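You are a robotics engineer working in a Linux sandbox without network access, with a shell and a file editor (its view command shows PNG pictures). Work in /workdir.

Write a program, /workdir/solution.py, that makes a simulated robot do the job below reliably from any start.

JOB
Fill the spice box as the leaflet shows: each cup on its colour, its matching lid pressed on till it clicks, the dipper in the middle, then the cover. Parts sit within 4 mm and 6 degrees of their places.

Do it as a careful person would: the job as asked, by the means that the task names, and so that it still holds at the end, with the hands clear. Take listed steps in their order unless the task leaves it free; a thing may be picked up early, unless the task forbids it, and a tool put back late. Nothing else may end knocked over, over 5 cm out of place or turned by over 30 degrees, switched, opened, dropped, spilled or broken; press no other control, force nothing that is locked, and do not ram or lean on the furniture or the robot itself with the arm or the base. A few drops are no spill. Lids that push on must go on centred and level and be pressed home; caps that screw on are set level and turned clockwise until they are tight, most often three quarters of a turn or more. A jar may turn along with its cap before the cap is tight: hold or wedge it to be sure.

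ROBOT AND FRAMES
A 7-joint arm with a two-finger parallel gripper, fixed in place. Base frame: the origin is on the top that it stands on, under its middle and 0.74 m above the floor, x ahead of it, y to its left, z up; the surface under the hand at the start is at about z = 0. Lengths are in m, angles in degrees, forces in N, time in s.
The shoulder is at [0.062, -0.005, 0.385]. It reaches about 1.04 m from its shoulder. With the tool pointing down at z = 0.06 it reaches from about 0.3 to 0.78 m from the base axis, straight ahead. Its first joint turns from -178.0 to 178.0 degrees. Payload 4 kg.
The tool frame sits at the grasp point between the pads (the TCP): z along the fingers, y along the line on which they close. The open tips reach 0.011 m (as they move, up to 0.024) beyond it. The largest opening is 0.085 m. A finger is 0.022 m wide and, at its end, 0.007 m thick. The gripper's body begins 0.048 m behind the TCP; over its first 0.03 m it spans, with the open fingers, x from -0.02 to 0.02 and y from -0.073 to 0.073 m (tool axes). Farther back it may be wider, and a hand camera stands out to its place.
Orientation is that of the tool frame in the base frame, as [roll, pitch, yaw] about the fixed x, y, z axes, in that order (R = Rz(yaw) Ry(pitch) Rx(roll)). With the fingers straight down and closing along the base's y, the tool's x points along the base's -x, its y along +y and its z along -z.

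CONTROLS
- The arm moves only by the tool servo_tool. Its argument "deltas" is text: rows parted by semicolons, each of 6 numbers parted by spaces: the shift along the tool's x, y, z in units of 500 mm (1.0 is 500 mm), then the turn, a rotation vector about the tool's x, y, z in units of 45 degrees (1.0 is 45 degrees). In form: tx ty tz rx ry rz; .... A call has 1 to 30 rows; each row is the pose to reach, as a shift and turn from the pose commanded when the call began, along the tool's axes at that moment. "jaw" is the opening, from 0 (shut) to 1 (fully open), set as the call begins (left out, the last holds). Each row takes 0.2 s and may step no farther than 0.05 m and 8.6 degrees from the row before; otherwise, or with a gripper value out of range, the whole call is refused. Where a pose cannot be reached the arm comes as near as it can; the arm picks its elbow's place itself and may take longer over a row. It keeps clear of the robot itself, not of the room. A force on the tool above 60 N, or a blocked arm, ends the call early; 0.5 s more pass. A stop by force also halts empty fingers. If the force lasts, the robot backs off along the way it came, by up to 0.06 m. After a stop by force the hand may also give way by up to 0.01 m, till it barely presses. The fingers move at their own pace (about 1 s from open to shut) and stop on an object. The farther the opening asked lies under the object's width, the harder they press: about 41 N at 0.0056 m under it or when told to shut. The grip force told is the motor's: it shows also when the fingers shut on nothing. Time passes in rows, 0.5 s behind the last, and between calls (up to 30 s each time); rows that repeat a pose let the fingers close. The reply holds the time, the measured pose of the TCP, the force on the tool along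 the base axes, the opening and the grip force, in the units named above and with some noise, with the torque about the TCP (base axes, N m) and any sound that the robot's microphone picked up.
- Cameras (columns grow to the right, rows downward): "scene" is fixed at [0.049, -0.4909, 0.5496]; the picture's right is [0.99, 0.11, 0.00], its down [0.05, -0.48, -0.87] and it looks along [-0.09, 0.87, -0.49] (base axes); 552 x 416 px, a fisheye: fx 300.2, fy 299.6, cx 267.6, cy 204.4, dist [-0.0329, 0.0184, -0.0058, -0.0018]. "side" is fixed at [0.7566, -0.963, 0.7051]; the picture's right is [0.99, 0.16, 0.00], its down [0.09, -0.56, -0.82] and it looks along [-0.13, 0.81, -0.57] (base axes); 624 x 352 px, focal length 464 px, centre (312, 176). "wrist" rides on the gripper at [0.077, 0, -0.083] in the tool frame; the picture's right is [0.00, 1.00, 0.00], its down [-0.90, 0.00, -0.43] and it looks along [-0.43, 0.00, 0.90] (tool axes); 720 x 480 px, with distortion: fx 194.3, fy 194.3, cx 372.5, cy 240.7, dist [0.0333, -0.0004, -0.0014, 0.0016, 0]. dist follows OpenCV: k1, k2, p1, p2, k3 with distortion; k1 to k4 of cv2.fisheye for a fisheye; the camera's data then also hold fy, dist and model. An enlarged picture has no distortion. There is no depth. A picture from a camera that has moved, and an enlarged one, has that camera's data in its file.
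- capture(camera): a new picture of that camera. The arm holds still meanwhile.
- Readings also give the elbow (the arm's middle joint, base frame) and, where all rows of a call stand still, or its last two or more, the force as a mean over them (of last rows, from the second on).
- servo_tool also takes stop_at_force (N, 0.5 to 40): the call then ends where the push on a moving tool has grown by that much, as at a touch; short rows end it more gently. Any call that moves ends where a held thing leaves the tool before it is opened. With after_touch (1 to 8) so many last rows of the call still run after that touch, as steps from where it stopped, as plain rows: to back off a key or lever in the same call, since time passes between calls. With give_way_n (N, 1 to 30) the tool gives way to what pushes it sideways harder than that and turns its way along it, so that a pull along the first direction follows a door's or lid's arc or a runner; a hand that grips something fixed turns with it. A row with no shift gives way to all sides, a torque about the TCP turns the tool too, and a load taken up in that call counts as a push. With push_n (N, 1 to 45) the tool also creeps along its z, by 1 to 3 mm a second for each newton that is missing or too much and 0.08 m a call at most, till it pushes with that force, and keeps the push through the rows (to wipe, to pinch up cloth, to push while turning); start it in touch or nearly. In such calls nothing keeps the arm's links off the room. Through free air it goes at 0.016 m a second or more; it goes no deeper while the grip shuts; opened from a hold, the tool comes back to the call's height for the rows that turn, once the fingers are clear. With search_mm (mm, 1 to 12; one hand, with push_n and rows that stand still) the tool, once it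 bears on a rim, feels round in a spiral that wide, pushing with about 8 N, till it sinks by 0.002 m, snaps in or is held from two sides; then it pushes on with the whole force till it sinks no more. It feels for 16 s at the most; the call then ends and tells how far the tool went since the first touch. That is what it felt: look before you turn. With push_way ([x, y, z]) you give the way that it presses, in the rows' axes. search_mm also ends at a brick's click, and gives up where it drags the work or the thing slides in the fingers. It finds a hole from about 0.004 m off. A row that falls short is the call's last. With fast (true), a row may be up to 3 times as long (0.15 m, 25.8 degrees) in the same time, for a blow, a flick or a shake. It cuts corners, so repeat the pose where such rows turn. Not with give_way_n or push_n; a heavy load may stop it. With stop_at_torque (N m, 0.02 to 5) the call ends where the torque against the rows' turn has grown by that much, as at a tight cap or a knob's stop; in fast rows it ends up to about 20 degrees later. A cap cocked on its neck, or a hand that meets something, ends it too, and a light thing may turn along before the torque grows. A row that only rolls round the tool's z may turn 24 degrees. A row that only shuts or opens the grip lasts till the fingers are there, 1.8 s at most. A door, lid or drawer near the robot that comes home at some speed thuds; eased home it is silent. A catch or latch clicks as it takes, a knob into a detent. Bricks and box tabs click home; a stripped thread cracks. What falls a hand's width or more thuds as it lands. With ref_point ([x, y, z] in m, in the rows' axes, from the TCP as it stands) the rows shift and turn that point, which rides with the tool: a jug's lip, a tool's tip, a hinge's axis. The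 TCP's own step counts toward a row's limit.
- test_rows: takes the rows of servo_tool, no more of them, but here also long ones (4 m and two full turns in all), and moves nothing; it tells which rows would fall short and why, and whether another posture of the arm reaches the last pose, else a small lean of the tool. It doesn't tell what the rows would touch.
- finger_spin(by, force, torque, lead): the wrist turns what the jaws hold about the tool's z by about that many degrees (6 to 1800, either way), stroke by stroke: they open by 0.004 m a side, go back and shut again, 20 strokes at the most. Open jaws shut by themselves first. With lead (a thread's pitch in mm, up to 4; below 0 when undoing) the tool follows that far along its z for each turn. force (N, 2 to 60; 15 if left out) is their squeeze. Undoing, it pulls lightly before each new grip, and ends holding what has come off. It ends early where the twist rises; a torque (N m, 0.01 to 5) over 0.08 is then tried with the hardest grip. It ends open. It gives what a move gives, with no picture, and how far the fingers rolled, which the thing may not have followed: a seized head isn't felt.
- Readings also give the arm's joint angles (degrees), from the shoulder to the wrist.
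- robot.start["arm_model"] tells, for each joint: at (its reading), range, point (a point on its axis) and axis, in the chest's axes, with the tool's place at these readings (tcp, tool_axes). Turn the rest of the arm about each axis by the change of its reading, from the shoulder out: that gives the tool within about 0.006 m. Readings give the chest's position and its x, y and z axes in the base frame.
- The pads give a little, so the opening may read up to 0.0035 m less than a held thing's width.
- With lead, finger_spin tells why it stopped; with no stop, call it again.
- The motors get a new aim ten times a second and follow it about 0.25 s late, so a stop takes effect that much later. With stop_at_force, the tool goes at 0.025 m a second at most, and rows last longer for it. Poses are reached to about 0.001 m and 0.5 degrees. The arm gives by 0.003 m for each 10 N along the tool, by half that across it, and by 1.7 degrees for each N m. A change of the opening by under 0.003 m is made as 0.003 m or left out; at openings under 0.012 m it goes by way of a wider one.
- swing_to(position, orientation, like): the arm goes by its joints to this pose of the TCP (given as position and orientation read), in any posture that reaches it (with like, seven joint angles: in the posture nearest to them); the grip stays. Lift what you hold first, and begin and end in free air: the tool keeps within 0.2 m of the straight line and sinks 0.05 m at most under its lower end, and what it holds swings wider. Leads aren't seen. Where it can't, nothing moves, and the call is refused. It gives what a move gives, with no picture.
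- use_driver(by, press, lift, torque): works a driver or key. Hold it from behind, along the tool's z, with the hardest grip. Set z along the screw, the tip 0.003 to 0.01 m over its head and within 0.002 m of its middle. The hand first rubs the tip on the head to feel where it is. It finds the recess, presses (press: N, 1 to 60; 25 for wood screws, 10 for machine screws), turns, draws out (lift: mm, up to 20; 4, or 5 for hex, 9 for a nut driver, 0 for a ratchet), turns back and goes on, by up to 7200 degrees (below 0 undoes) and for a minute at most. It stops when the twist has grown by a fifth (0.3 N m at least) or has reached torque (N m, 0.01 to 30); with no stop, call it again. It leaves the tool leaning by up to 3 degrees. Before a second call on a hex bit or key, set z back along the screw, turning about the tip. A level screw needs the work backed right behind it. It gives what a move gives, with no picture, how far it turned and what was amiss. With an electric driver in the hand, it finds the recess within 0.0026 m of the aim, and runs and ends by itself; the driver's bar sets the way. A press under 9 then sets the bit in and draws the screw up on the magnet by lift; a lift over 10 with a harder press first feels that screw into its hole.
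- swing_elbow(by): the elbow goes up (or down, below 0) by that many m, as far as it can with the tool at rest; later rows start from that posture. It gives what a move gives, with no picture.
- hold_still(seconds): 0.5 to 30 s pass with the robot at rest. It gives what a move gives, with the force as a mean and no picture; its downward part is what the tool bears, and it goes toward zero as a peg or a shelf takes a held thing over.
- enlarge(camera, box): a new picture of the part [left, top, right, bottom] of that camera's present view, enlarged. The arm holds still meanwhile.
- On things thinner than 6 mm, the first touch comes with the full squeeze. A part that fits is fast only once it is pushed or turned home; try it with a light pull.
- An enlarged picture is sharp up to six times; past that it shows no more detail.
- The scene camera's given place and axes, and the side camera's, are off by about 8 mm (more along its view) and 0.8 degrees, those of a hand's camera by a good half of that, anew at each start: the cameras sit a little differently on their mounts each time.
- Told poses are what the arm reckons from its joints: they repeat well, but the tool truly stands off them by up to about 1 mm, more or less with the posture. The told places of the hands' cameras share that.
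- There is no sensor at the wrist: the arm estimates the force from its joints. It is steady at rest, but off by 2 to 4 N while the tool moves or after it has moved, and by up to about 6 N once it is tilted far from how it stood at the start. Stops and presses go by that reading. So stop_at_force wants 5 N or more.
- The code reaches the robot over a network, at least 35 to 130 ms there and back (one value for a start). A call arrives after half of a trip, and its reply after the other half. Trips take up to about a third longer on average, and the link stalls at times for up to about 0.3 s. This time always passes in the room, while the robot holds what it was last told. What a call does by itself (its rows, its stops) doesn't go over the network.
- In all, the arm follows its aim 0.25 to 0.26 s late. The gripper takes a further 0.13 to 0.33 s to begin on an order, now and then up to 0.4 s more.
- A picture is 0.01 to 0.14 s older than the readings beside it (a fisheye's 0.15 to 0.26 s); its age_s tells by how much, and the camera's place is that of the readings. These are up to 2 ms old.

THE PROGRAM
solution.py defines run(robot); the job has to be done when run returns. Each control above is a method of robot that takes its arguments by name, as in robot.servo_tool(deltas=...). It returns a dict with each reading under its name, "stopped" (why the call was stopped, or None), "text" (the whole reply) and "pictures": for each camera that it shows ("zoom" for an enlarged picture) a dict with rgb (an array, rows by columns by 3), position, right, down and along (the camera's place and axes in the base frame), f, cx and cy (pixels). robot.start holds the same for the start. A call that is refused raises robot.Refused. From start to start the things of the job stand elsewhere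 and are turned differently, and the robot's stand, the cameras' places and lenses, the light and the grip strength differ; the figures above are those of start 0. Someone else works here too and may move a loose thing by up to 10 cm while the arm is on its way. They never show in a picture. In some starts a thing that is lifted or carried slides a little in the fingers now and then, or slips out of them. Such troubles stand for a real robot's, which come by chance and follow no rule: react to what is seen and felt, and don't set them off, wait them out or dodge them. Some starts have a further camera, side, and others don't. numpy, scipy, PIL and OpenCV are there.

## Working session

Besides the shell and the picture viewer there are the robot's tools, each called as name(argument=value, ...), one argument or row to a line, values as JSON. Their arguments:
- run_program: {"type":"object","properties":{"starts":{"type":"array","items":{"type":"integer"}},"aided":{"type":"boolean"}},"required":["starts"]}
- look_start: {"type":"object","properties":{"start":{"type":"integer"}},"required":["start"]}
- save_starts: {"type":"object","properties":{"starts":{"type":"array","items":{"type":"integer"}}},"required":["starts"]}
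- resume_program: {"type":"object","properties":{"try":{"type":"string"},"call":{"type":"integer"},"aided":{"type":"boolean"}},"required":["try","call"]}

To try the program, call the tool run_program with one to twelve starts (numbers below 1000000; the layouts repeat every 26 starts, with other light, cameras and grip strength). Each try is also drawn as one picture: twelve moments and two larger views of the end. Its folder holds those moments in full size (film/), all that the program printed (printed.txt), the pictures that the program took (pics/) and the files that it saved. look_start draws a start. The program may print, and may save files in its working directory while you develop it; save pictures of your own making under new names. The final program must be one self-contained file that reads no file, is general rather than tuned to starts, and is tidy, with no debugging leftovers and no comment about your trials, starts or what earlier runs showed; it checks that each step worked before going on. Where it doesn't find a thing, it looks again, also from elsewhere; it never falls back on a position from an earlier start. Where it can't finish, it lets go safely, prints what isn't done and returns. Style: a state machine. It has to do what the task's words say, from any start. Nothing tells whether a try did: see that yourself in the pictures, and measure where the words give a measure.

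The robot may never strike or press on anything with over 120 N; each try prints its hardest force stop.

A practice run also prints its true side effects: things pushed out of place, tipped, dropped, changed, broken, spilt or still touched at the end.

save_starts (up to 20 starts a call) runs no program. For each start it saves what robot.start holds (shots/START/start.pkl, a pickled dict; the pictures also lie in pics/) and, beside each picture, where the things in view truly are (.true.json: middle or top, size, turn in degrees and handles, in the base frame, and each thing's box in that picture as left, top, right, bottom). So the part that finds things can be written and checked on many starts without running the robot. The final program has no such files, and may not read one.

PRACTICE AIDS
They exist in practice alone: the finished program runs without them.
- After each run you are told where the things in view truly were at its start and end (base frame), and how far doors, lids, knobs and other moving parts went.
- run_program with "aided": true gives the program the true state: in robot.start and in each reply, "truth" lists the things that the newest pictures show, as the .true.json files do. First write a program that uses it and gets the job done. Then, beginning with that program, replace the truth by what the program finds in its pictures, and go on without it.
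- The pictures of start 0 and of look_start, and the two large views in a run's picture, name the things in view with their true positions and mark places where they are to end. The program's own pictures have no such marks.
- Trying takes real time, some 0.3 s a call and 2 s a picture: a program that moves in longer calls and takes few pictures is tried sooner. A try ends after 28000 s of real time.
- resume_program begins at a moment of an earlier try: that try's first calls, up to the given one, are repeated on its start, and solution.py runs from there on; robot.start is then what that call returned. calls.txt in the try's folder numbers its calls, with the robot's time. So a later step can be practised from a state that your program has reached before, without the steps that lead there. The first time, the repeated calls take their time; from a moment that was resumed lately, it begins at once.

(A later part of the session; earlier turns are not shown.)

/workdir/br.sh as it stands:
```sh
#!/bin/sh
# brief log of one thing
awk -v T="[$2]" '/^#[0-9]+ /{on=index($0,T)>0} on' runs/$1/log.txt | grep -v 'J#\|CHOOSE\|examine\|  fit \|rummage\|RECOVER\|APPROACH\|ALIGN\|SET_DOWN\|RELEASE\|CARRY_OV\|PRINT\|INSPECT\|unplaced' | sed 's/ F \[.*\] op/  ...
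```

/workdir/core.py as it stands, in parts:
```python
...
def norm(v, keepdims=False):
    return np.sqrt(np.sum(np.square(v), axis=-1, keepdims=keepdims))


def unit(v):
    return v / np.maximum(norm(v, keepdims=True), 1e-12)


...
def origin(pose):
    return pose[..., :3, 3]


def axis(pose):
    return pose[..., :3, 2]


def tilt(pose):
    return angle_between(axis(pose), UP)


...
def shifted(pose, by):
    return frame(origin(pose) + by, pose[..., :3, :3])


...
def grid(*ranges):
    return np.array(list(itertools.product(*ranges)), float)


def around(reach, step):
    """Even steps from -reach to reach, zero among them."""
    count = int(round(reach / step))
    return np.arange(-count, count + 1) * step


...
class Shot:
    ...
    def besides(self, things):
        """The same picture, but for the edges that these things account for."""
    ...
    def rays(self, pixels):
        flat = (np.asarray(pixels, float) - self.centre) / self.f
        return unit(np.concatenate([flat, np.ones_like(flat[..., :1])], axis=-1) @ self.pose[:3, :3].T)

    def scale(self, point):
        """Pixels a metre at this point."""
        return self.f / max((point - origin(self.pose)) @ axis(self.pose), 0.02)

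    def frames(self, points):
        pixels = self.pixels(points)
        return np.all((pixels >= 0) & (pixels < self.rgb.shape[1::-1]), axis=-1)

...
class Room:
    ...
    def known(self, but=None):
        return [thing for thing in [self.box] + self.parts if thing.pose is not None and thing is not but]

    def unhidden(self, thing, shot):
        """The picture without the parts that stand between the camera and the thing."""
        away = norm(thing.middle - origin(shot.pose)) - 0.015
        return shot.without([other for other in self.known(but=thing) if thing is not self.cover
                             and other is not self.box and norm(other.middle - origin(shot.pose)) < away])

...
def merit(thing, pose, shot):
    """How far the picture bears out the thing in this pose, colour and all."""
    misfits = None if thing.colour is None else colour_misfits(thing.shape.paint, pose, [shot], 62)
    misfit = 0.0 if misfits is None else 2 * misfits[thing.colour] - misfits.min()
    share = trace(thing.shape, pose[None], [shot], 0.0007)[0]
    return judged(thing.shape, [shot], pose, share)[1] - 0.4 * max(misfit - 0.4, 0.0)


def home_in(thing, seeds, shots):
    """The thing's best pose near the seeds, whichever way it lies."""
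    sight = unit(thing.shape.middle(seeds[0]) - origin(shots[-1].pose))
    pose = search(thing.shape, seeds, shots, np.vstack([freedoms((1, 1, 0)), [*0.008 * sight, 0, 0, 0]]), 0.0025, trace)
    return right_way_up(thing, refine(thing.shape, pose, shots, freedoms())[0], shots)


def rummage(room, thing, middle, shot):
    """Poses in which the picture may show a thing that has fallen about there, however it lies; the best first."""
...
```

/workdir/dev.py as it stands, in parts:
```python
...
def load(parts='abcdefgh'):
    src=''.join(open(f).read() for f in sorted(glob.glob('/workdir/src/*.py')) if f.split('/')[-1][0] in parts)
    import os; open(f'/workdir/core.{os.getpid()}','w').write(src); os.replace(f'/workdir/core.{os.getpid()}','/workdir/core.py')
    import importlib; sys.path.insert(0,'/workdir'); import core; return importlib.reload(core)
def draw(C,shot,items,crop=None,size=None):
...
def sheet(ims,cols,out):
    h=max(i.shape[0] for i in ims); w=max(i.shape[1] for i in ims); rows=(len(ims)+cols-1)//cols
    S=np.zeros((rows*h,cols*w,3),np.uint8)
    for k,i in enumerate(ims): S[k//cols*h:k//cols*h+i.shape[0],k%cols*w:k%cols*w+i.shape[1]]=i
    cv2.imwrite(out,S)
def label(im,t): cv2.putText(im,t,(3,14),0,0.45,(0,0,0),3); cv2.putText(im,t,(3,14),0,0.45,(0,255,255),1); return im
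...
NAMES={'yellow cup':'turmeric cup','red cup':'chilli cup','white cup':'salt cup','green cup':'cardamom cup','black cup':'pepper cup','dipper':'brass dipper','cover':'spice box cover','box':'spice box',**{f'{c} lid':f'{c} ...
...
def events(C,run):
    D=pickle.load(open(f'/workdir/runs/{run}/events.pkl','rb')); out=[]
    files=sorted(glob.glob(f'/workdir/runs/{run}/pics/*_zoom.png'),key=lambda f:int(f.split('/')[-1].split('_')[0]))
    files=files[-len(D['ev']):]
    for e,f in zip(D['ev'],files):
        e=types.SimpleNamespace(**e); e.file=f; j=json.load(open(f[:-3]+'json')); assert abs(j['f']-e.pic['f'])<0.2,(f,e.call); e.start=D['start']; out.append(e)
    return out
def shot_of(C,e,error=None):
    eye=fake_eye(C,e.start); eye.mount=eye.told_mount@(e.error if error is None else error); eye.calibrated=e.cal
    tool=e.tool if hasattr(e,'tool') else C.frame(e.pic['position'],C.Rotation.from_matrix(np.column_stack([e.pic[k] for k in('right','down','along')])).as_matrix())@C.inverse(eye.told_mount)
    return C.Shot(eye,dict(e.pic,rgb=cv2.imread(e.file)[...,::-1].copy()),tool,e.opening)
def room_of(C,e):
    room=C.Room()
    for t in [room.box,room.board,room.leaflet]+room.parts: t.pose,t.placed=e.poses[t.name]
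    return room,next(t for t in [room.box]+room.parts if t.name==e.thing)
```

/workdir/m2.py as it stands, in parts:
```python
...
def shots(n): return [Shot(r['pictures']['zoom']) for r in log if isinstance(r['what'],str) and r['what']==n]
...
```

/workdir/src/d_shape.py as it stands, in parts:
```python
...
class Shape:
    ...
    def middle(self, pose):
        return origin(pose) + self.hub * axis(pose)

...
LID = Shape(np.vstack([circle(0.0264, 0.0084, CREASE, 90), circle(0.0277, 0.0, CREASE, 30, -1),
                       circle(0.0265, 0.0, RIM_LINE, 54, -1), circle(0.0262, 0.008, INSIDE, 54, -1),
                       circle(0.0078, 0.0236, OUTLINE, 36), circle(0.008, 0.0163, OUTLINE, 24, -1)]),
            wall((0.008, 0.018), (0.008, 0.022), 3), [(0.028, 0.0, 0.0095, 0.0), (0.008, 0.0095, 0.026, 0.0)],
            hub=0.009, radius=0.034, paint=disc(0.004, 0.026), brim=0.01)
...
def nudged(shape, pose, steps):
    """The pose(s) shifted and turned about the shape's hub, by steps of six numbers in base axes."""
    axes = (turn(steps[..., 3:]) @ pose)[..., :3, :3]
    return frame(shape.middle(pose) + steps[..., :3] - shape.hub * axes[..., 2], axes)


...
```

```bash
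cd /workdir; ./br.sh 024_start31 "red lid" 150 | head -60; cat t51.py | head -60
```

```text
 plan_grasp w16+18 lean 0 pick twist 19 lean [0. 0. 0.]
 red lid [529.6 233. 12. ] t0.0 ERR [-0.4 -0. -0. ] t0 y45.0 
 plan_grasp w16+18 lean 0 pick twist 19 lean [0. 0. 0.]
 red lid [529.6 233. 12. ] t0.0 ERR [-0.4 -0. -0. ] t0 y45.0 
#173 1775s t=434 GRIP [red lid]
 #174 [528.8 233. 84. ] op 33.7 0.1 
 #175 [529.5 233.2 48.8] op 33.7 0.2 8.0
 #176 [529.4 233.2 48.7] op 15.9 18.0 
 plan_landing [459. -55.9 59. ] t0 stopover False twist 9
DROP red lid 11 13
 !! Trouble('forced drop')
#179 1815s t=449 SEEK [red lid]
 confirm None truth [([0.416, -0.022, 0.046], 120, 0)]
 !! Trouble('it is not to be seen')
#316 3453s t=878 SEEK [red lid]
 confirm None truth [([0.416, -0.023, 0.046], 121, 0)]
 !! Trouble('it is not to be seen')
#518 5585s t=1578 SEEK [red lid]
 confirm None truth [([0.416, -0.023, 0.046], 121, 0)]
 confirm [111.7 -7.2 104.4] t120 truth [([0.416, -0.023, 0.046], 121, 0)]
 red lid [111.7 -7.2 104.4] t120.3 ERR [-293.1 15.8 51.8] t121 y65.0 
 plan_grasp None
 !! Trouble('there is no place to look from')
 plan_grasp None
 !! Trouble('there is no place to look from')
 plan_grasp None
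 !! Trouble('there is no place to look from')
 plan_grasp None
 !! Trouble('there is no place to look from')
 plan_grasp None
 !! Trouble('there is no place to look from')
 plan_grasp None
 !! Trouble('there is no place to look from')
#610 6923s t=1916 GIVE_UP [red lid]
#610 6923s t=1916 FINISH [red lid]
# replay of wide seek pictures for lids: rank of the true lead; then confirm with recorded close pictures
from dev import *
C=load(); from core import *
import os
kind=sys.argv[1]; cap=int(sys.argv[2])
for run in sys.argv[3:]:
    ev=events(C,run); n=0; out=[]
    for i,e in enumerate(ev[:-1]):
        if e.state!='seek' or not e.thing.endswith(kind): continue
        t=e.truth.get(NAMES[e.thing]); s=shot_of(C,e); p=np.array(t['centre']); room,th=room_of(C,e)
        if t['call']<e.call-1 or not s.shows(p+disc(0.028,0)[:,:3]).all() or s.scale(p)>2300: continue
        n+=1
        if n>cap: break
        th.pose=None; known=room.known()+[room.board]; w=s.besides(known); t0=time.time()
        mid=origin(s.pose)+s.rays(np.array(s.rgb.shape[1::-1])/2)*0.35; mid[2]=0.03
        leads=rummage(room,th,mid,w)
        good=[k for k,l in enumerate(leads) if norm(origin(l)+0.013*axis(l)-p)<0.03]
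        txt=f'#{e.call} t{t["tilt"]} n{len(leads)} '+(f'rank{good[0]} t{tilt(leads[good[0]]):.0f} m{merit(th,leads[good[0]],w):.2f}' if good else 'MISS')+' other %.2f'%max([merit(th,l,w) for k,l in enumerate(leads) if k not in good],default=0)
        cl=[x for x in ev[i+1:] if x.truth[NAMES[e.thing]]['centre']==t['centre'] and (q:=shot_of(C,x)).scale(p)>1900 and q.shows(p+disc(0.028,0)[:,:3]).all() and angle_between(origin(q.pose)-p,origin(s.pose)-p)>15][:1] if good else []
        if cl:
            c=shot_of(C,cl[0]).besides(known); r=confirm(room,th,leads[good[0]],[w,c])
            txt+=' conf '+('None' if r is None else 't%.0f err %.1f'%(tilt(r),1000*norm(origin(r)+0.013*axis(r)-p)))
        print(run[4:],txt,flush=True)
```

```bash
cd /workdir; cat > t59.py <<'E'
from dev import *
C=load(); from core import *
ims=[]
for e in events(C,'024_start31'):
    if 179<e.call<215 or 316<e.call<325:
        s=shot_of(C,e); p=np.array(e.truth[NAMES['red lid']]['centre'])
        if s.frames(p): ims.append(label(draw(C,s,[],crop=(p,0.09),size=400),f'#{e.call} {e.state} sc{s.scale(p):.0f}'))
sheet(ims[:8],4,'v/a.png')
E
OMP_NUM_THREADS=1 python3 t59.py; OMP_NUM_THREADS=1 python3 t51.py "red lid" 4 024_start31
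```

```text
start31 #181 t120 n11 rank1 t114 m0.54 other 0.54 conf None
start31 #191 t120 n11 rank8 t136 m0.42 other 0.51
start31 #201 t120 n12 rank6 t118 m0.62 other 0.65
start31 #219 t120 n12 rank9 t109 m0.42 other 0.61
```

View /workdir/v/a.png

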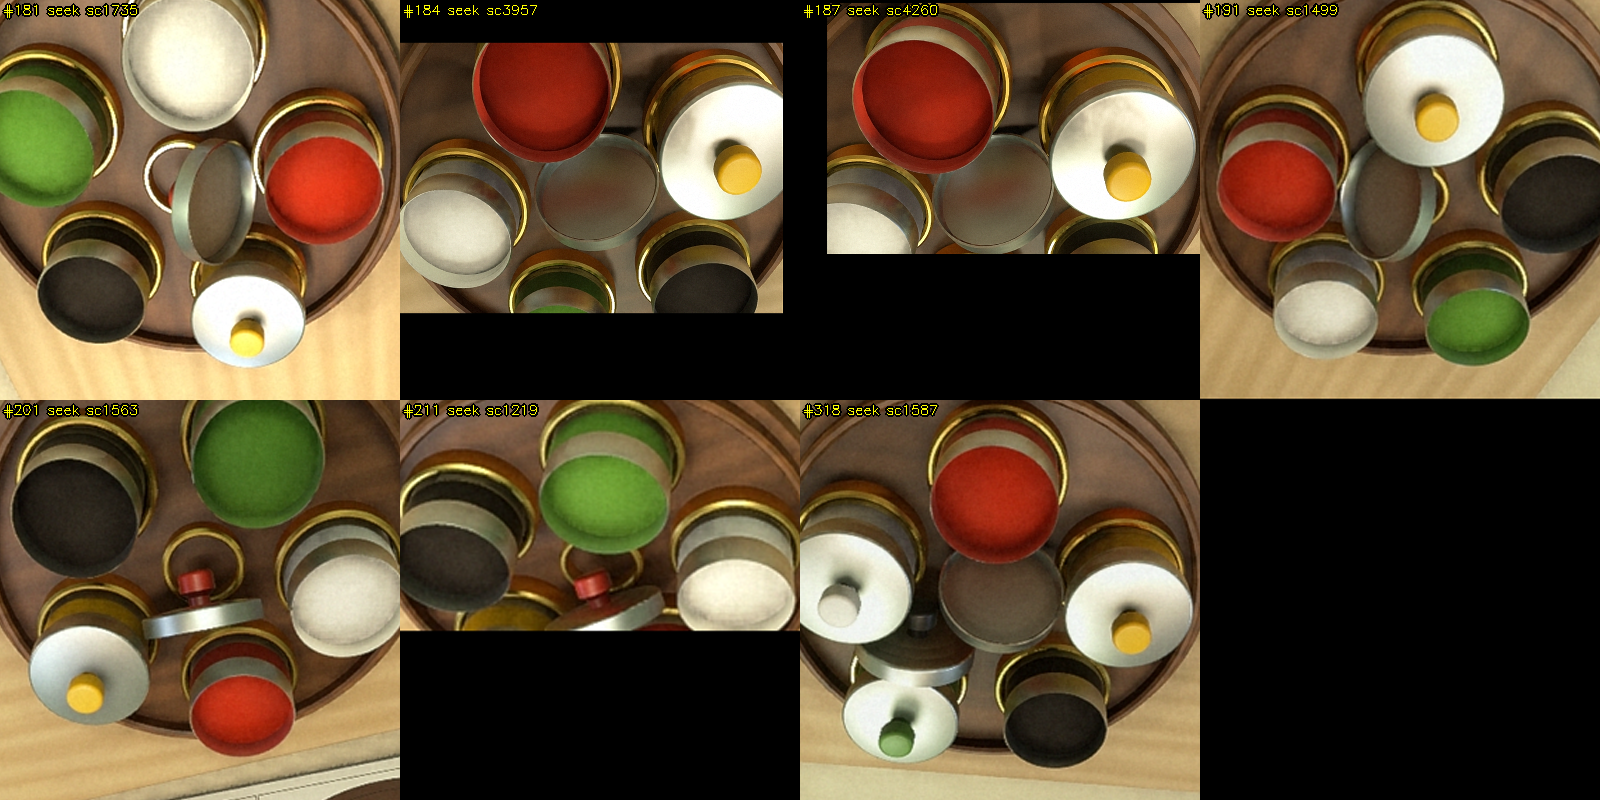

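```bash
cd /workdir; cat > t60.py <<'E'
from dev import *
C=load(); from core import *
ev={e.call:e for e in events(C,'024_start31')}
ims=[]
for wc,ccs in ((181,(184,187)),(191,()),(201,())):
    e=ev[wc]; s=shot_of(C,e); room,th=room_of(C,e); th.pose=None; known=room.known()+[room.board]; w=s.besides(known)
    p=np.array(e.truth[NAMES['red lid']]['centre'])
    mid=origin(s.pose)+s.rays(np.array(s.rgb.shape[1::-1])/2)*0.35; mid[2]=0.03
    leads=rummage(room,th,mid,w)
    for l in leads: print(wc,(LID.middle(l)*1000).round(),round(float(tilt(l))),round(float(merit(th,l,w)),2),'err',round(1000*float(norm(origin(l)+0.013*axis(l)-p))))
    ims.append(label(draw(C,s,[(LID,l,c) for l,c in zip(leads,[(255,0,255),(0,255,0),(255,255,0),(0,255,255),(0,0,255),(255,0,0)])]),str(wc)))
    for cc in ccs:
        c=shot_of(C,ev[cc]).besides(known)
        for lead in leads[:2]:
            shape=LID; shots=[w,c]; thing=th
            leans = grid([0], [0], [0], around(15, 15), around(15, 15), [0])
            depths = np.outer(around(0.04, 0.002), unit(shape.middle(lead) - origin(shots[0].pose)))
            pose = home_in(thing, shifted(nudged(shape, lead, leans)[:, None], depths).reshape(-1, 4, 4), shots)
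            th.pose=pose; m2=merit(th,pose,room.unhidden(th,c)); m3=merit(th,pose,room.unhidden(th,shot_of(C,ev[cc]))); th.pose=None
            print('   ',cc,'t',tilt(pose).round(),'err',round(1000*float(norm(origin(pose)+0.013*axis(pose)-p))),merit(th,pose,c),m2,m3,merit(th,pose,w))
            ims.append(label(draw(C,c,[(LID,pose,(255,0,255))]),str(cc)))
sheet([cv2.resize(i,None,fx=.75,fy=.75) for i in ims],3,'v/a.png')
E
OMP_NUM_THREADS=1 python3 t60.py; sed -n 60,242p src/d_shape.py
```

```text
181 [410. -40.  21.] 113 0.54 err 34
181 [408. -25.  27.] 114 0.54 err 23
181 [ 560. -103.   10.] 67 0.5 err 173
181 [560. -99.  20.] 67 0.5 err 169
181 [ 537. -117.   11.] 77 0.48 err 162
181 [ 481. -173.   12.] 102 0.47 err 164
181 [ 462. -199.   -2.] 66 0.45 err 192
181 [ 458. -193.   21.] 67 0.45 err 181
181 [586. -63.  47.] 67 0.44 err 178
181 [587. -61.  49.] 67 0.44 err 179
181 [ 511. -141.   29.] 67 0.43 err 157
    184 t 113.0 err 33 0.14041339015008106 0.19937951725033512 0.19937951725033512 0.5306777911808965
    184 t 120.0 err 2 0.4191121256792027 0.47734733059808593 0.47734733059808593 0.47731800158443716
    187 t 114.0 err 41 0.14105875171754254 0.15689303939791802 0.15689303939791802 0.5246497637034443
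    187 t 119.0 err 1 0.38576901371417943 0.4247766079774205 0.4247766079774205 0.5069318772570973
191 [ 556. -162.   43.] 71 0.51 err 196
191 [567. -93.  14.] 80 0.5 err 173
191 [373. -98.   5.] 109 0.46 err 100
191 [591. -74.   7.] 76 0.46 err 190
191 [634. -63.  68.] 112 0.46 err 223
191 [586. -78.  14.] 76 0.45 err 184
191 [602. -87. 109.] 109 0.44 err 208
191 [603. -88. 112.] 109 0.43 err 210
191 [428. -11.  26.] 136 0.42 err 29
191 [627. -42.  74.] 99 0.42 err 211
191 [ 394. -108.   13.] 110 0.41 err 98
201 [584. -62.  17.] 47 0.65 err 177
201 [585. -62.  16.] 47 0.65 err 178
201 [549. -98.  14.] 44 0.64 err 158
201 [ 444. -194.   14.] 44 0.63 err 179
201 [536. -97.  24.] 44 0.63 err 146
201 [ 423. -201.   25.] 44 0.62 err 182
201 [416. -21.  53.] 118 0.62 err 6
201 [551. -95.  15.] 44 0.62 err 159
201 [ 445. -195.   13.] 44 0.62 err 180
201 [ 470. -165.   19.] 46 0.6 err 158
201 [ 512. -118.   25.] 44 0.59 err 140
201 [ 541. -107.   14.] 48 0.57 err 157
    @cached_property
    def skin(self):
        return np.vstack(self.bodies)

    def middle(self, pose):
        return origin(pose) + self.hub * axis(pose)

    def outline(self, poses, eye, thin=1):
        """The edge points, their directions and how well they show from the eye, in own frames."""
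        eye = np.einsum('nji,nj->ni', poses[:, :3, :3], eye - origin(poses)).astype(np.float32)
        edges, walls = self.edges[::thin].astype(np.float32), self.walls[::thin].astype(np.float32)
        places, first, second, rule = edges[:, :3], edges[:, 6:9], edges[:, 9:12], edges[:, 12]
        away = norm(eye, keepdims=True)
        a = (eye @ first.T - np.sum(places * first, 1)) / away
        b = (eye @ second.T - np.sum(places * second, 1)) / away
        shows = np.select([rule == CREASE, rule == PAINT, rule == RIM_LINE, rule == OUTLINE],
                          [ramp(np.maximum(a, b)), ramp(a - 0.05), ramp(b - 0.15), ramp(0.12 - a * np.sign(b))],
                          ramp(0.05 - a) * ramp(b - 0.45))
        aside = norm(eye[:, :2], keepdims=True)
        grazing = np.arccos(np.minimum(walls[:, 0] / np.maximum(aside, 1e-6), 1.0))
        angle = np.arctan2(eye[:, 1:2], eye[:, :1]) + grazing * walls[:, 2]
        sides = np.stack([walls[:, 0] * np.cos(angle), walls[:, 0] * np.sin(angle), walls[:, 1] + 0 * angle], -1)
        hidden = (np.append(places[:, 2], walls[:, 1]) > self.brim) & (eye[:, 2:] < -0.3 * away)
        return (np.concatenate([np.broadcast_to(places, (len(eye),) + places.shape), sides], 1),
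                np.vstack([edges[:, 3:6], np.tile(UP.astype(np.float32), (len(walls), 1))]),
                np.hstack([shows, ramp((aside - walls[:, 0]) / away - 0.25)]) * ~hidden)

    def project(self, poses, shot, thin=1):
        """Its edge points in the picture: pixels, unit normals and weights."""
        camera = shot.pose
        places, directions, shows = self.outline(poses, origin(camera), thin)
        into = (inverse(camera) @ poses).astype(np.float32)
        seen, along = carry(into, places), directions @ np.swapaxes(into[:, :3, :3], 1, 2)
        flat = seen[..., :2] / np.maximum(seen[..., 2:], 1e-3)
        along = along[..., :2] - flat * along[..., 2:]
        pixels = flat * shot.f + shot.centre.astype(np.float32)
        length = norm(along)
        normals = along[..., ::-1] * np.float32([1, -1]) / np.maximum(length, 1e-6)[..., None]
        return pixels, normals, shows * np.minimum(length, 1.0)


def wall(foot, top, count):
    """A round wall between two (radius, height)."""
    return np.array([(*place, side) for side in (-1, 1) for place in np.linspace(foot, top, count)])


def handle_edges():
    """The edges of the dipper's handle, a flat upright bar. Its top end shines, and so counts for more."""
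    edges = []
    for x, y in grid((-1, 1), (-1, 1)):
        corner = np.array([HANDLE_OFFSET + 0.0009 * x, 0.0038 * y, 0.0597])
        edges += [line(corner - 0.038 * UP, corner - 0.003 * UP, (x, 0, 0), (0, y, 0), OUTLINE, 13),
                  line(corner - [0.0, 0.0008 * y, 0.0], corner * [1, 0, 1], (x, 0, 0), UP, CREASE, 6),
                  line(corner - [0.0005 * x, 0.0, 0.0], corner - [0.0009 * x, 0.0, 0.0], (0, y, 0), UP, CREASE, 2)]
    return np.vstack(edges)


def disc(radius, height):
    """Points on a painted top, with their normals."""
    return np.array([[*(part * radius * heading(a) + height * UP), *UP] for part in (0.5, 1.0)
                     for a in range(0, 360, 30)])


CUP = Shape(np.vstack([circle(0.0246, 0.0417, CREASE, 72), circle(0.0243, SPICE_LEVEL, INSIDE, 30),
                       circle(0.0252, 0.0277, PAINT, 48), circle(0.0252, 0.0148, PAINT, 48),
                       circle(0.025, 0.0008, CREASE, 30, -1)]),
            wall((0.025, 0.005), (0.025, 0.038), 9), [(0.025, 0.0, 0.042, 0.0)], hub=0.04, radius=0.045,
            paint=np.vstack([disc(0.013, SPICE_LEVEL), circle(0.025, 0.021, PAINT, 24)[:, [0, 1, 2, 6, 7, 8]]]))
LID = Shape(np.vstack([circle(0.0264, 0.0084, CREASE, 90), circle(0.0277, 0.0, CREASE, 30, -1),
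                       circle(0.0265, 0.0, RIM_LINE, 54, -1), circle(0.0262, 0.008, INSIDE, 54, -1),
                       circle(0.0078, 0.0236, OUTLINE, 36), circle(0.008, 0.0163, OUTLINE, 24, -1)]),
            wall((0.008, 0.018), (0.008, 0.022), 3), [(0.028, 0.0, 0.0095, 0.0), (0.008, 0.0095, 0.026, 0.0)],
            hub=0.009, radius=0.034, paint=disc(0.004, 0.026), brim=0.01)
DIPPER = Shape(np.vstack([circle(0.014, 0.018, CREASE, 42), circle(0.0128, 0.018, CREASE, 21),
                          circle(0.0115, 0.002, INSIDE, 12), circle(0.0125, 0.0003, CREASE, 30, -1), handle_edges()]),
               wall((0.0127, 0.002), (0.0138, 0.016), 6),
               [(0.014, 0.0, 0.018, 0.0), (0.004, 0.018, 0.06, HANDLE_OFFSET)], hub=0.009, radius=0.054, round=False)
COVER = Shape(np.vstack([circle(0.1069, 0.0688, OUTLINE, 120), circle(0.107, 0.0, PAINT, 60),
                         circle(0.0125, 0.0985, CREASE, 36), circle(0.013, 0.085, PAINT, 18)]),
              wall((0.107, 0.01), (0.107, 0.06), 6), [(0.108, 0.0, 0.072, 0.0), (0.013, 0.072, 0.099, 0.0)],
              hub=0.07, radius=0.125)
BOX = Shape(np.vstack([circle(radius, 0.024, CREASE, 33, at=SEAT_CIRCLE * heading(b)[:2])
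                       for b in SEAT_BEARINGS for radius in (0.0272, 0.0288)]
                      + [circle(0.0259, 0.0124, INSIDE, 24, at=SEAT_CIRCLE * heading(b)[:2]) for b in SEAT_BEARINGS]
                      + [circle(radius, 0.0208, CREASE, 21) for radius in (0.0162, 0.0181)]
                      + [circle(radius, 0.0223, CREASE, 39) for radius in (0.0978, 0.1002)]
                      + [circle(0.107, 0.0, PAINT, 60), circle(0.1068, 0.0115, OUTLINE, 90)]),
            np.zeros((0, 3)), [(0.107, 0.0, 0.024, 0.0)], hub=0.024, radius=0.11, round=False)
BOARD = Shape(panel(frame([0.0, 0.0, BOARD_TOP]), *BOARD_HALF), np.zeros((0, 3)), [], hub=BOARD_TOP, radius=0.45,
              round=False)
LEAFLET = Shape(panel(LEAFLET_FACE, *LEAFLET_HALF), np.zeros((0, 3)), [], hub=0.13, radius=0.26, round=False)


def match(shape, poses, shots, blur):
    """For each pose, how well the shape's edges lie on those of the pictures, give or take blur."""
    total, weight = np.zeros(len(poses)), np.zeros(len(poses))
    for shot in shots:
        edge_field = shot.edge_field(blur * shot.scale(shape.middle(poses).mean(0)))
        for part in np.array_split(np.arange(len(poses)), len(poses) // 1500 + 1):
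            pixels, normals, shows = shape.project(poses[part], shot, thin=3 if blur > 0.001 else 2)
            found, (x, y) = sample(edge_field, pixels), np.moveaxis(normals, -1, 0)
            total[part] += np.sum(shows * (found[..., 0] * (x * x - y * y) + found[..., 1] * 2 * x * y), 1)
            weight[part] += np.sum(shows * (0.3 + 0.7 * sample(shot.clear, pixels)), 1)
    return total / (weight + 5.0)


def trace(shape, poses, shots, blur):
    """Like match, but it counts only sharp lines, and none twice. This holds up better amid clutter."""
    total, weight = np.zeros(len(poses)), np.zeros(len(poses))
    for shot in shots:
        field = shot.line_field(blur * shot.scale(shape.middle(poses).mean(0)))
        for part in np.array_split(np.arange(len(poses)), len(poses) // 1500 + 1):
            pixels, normals, shows = shape.project(poses[part], shot, thin=3 if blur > 0.001 else 1)
            layer = np.rint(np.arctan2(normals[..., 1], normals[..., 0]) * 12 / np.pi).astype(int) % 12
            x, y = (np.clip(pixels[..., k] + 0.5, 0, shot.rgb.shape[1 - k] - 1).astype(int) for k in (0, 1))
            total[part] += np.sum(shows * field[layer, y, x], 1)
            weight[part] += np.sum(shows * (0.5 + 0.5 * shot.clear[y, x]), 1)
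    return total / (weight + 5.0)


def nudged(shape, pose, steps):
    """The pose(s) shifted and turned about the shape's hub, by steps of six numbers in base axes."""
    axes = (turn(steps[..., 3:]) @ pose)[..., :3, :3]
    return frame(shape.middle(pose) + steps[..., :3] - shape.hub * axes[..., 2], axes)


def search(shape, seeds, shots, freedom, blur, measure=match, keep=12):
    """Breed the best of the seeds toward a better match. Each row of freedom is one way to vary."""
    chance, poses = np.random.default_rng(0), seeds
    for fine in (1.0, 1.0, 0.7, 0.5, 0.35):
        best = poses[np.argsort(-measure(shape, poses, shots, blur * fine))[:keep]]
        steps = chance.normal(size=(len(best), 25, len(freedom))) @ freedom * 0.7 * fine
        poses = np.concatenate([best, nudged(shape, best[:, None], steps).reshape(-1, 4, 4)])
    return poses[np.argmax(measure(shape, poses, shots, blur * 0.3))]


def find_edges(shape, pose, shot, reach):
    """Seek the picture's edge across each of the shape's, within reach: offsets, and their weights."""
    pixels, normals, shows = (part[0] for part in shape.project(pose[None], shot))
    reach = max(reach * shot.scale(shape.middle(pose)), 1.5)
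    across = np.linspace(-reach, reach, 21)
    probes = pixels[:, None] + across[:, None] * normals[:, None]
    aside = normals[:, None, ::-1] * [1, -1]
    slope, wrong = (norm(sample(shot.smooth, probes + way) - sample(shot.smooth, probes - way)) / 2
                    for way in (normals[:, None], aside))
    peak = (slope[:, 1:-1] >= slope[:, :-2]) & (slope[:, 1:-1] > slope[:, 2:])
    merit = peak * (np.sqrt(slope) * np.exp(-(across / reach) ** 2))[:, 1:-1]
    rows, best = np.arange(len(pixels)), merit.argmax(1) + 1
    before, here, after = (slope[rows, best + step] for step in (-1, 0, 1))
    offset = across[best] + (across[1] - across[0]) * np.clip(
        (after - before) / np.maximum(4 * here - 2 * before - 2 * after, 1e-6), -0.5, 0.5)
    sure = peak.any(1) * here ** 2 / (here ** 2 + 6 * wrong[rows, best] ** 2 + (0.6 * shot.faint) ** 2)
    found = pixels + offset[:, None] * normals
    return found, normals, shows * (sample(shot.clear, pixels) > 0.99), sure * sample(shot.novelty, found)


def refine(shape, pose, shots, freedom, reaches=(0.002, 0.0012, 0.0008, 0.0008)):
    """Draw the pose onto the pictures' edges. Gives the pose and the share of its edges borne out."""
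    for reach in reaches:
        trials = nudged(shape, pose, np.vstack([np.zeros(6), 0.1 * freedom]))
        misses, slopes, weights, borne, shown = [], [], [], 0.0, 0.0
        for shot in shots:
            found, normals, shows, sure = find_edges(shape, pose, shot, reach)
            scale = shot.scale(shape.middle(pose))
            miss = np.sum((shape.project(trials, shot)[0] - found) * normals, -1) / (0.4 + 0.0002 * scale)
            misses, slopes = misses + [miss[0]], slopes + [(miss[1:] - miss[0]).T / 0.1]
            weights.append(shows * sure)
            borne, shown = borne + np.sum(shows * sure * np.exp(-(miss[0] / 2.5) ** 2)), shown + shows.sum()
        miss, slope, weight = np.hstack(misses), np.vstack(slopes), np.hstack(weights)
        step = np.zeros(len(freedom))
        for _ in range(6):
            trust = slope.T * weight / (1 + (miss + slope @ step) ** 2)
            step = -np.linalg.solve(trust @ slope + np.eye(len(step)), trust @ miss)
        pose = nudged(shape, pose, step @ freedom)
    return pose, borne / (shown + 15.0)


def freedoms(shift=(1, 1, 1), turns=(1, 1, 1)):
    """Ways for a pose to vary, along and about the base axes, in steps of 2 mm and 5 degrees."""
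    ways = np.diag([*np.multiply(shift, 0.002), *np.multiply(turns, 5.0)])
    return ways[ways.any(1)]
```

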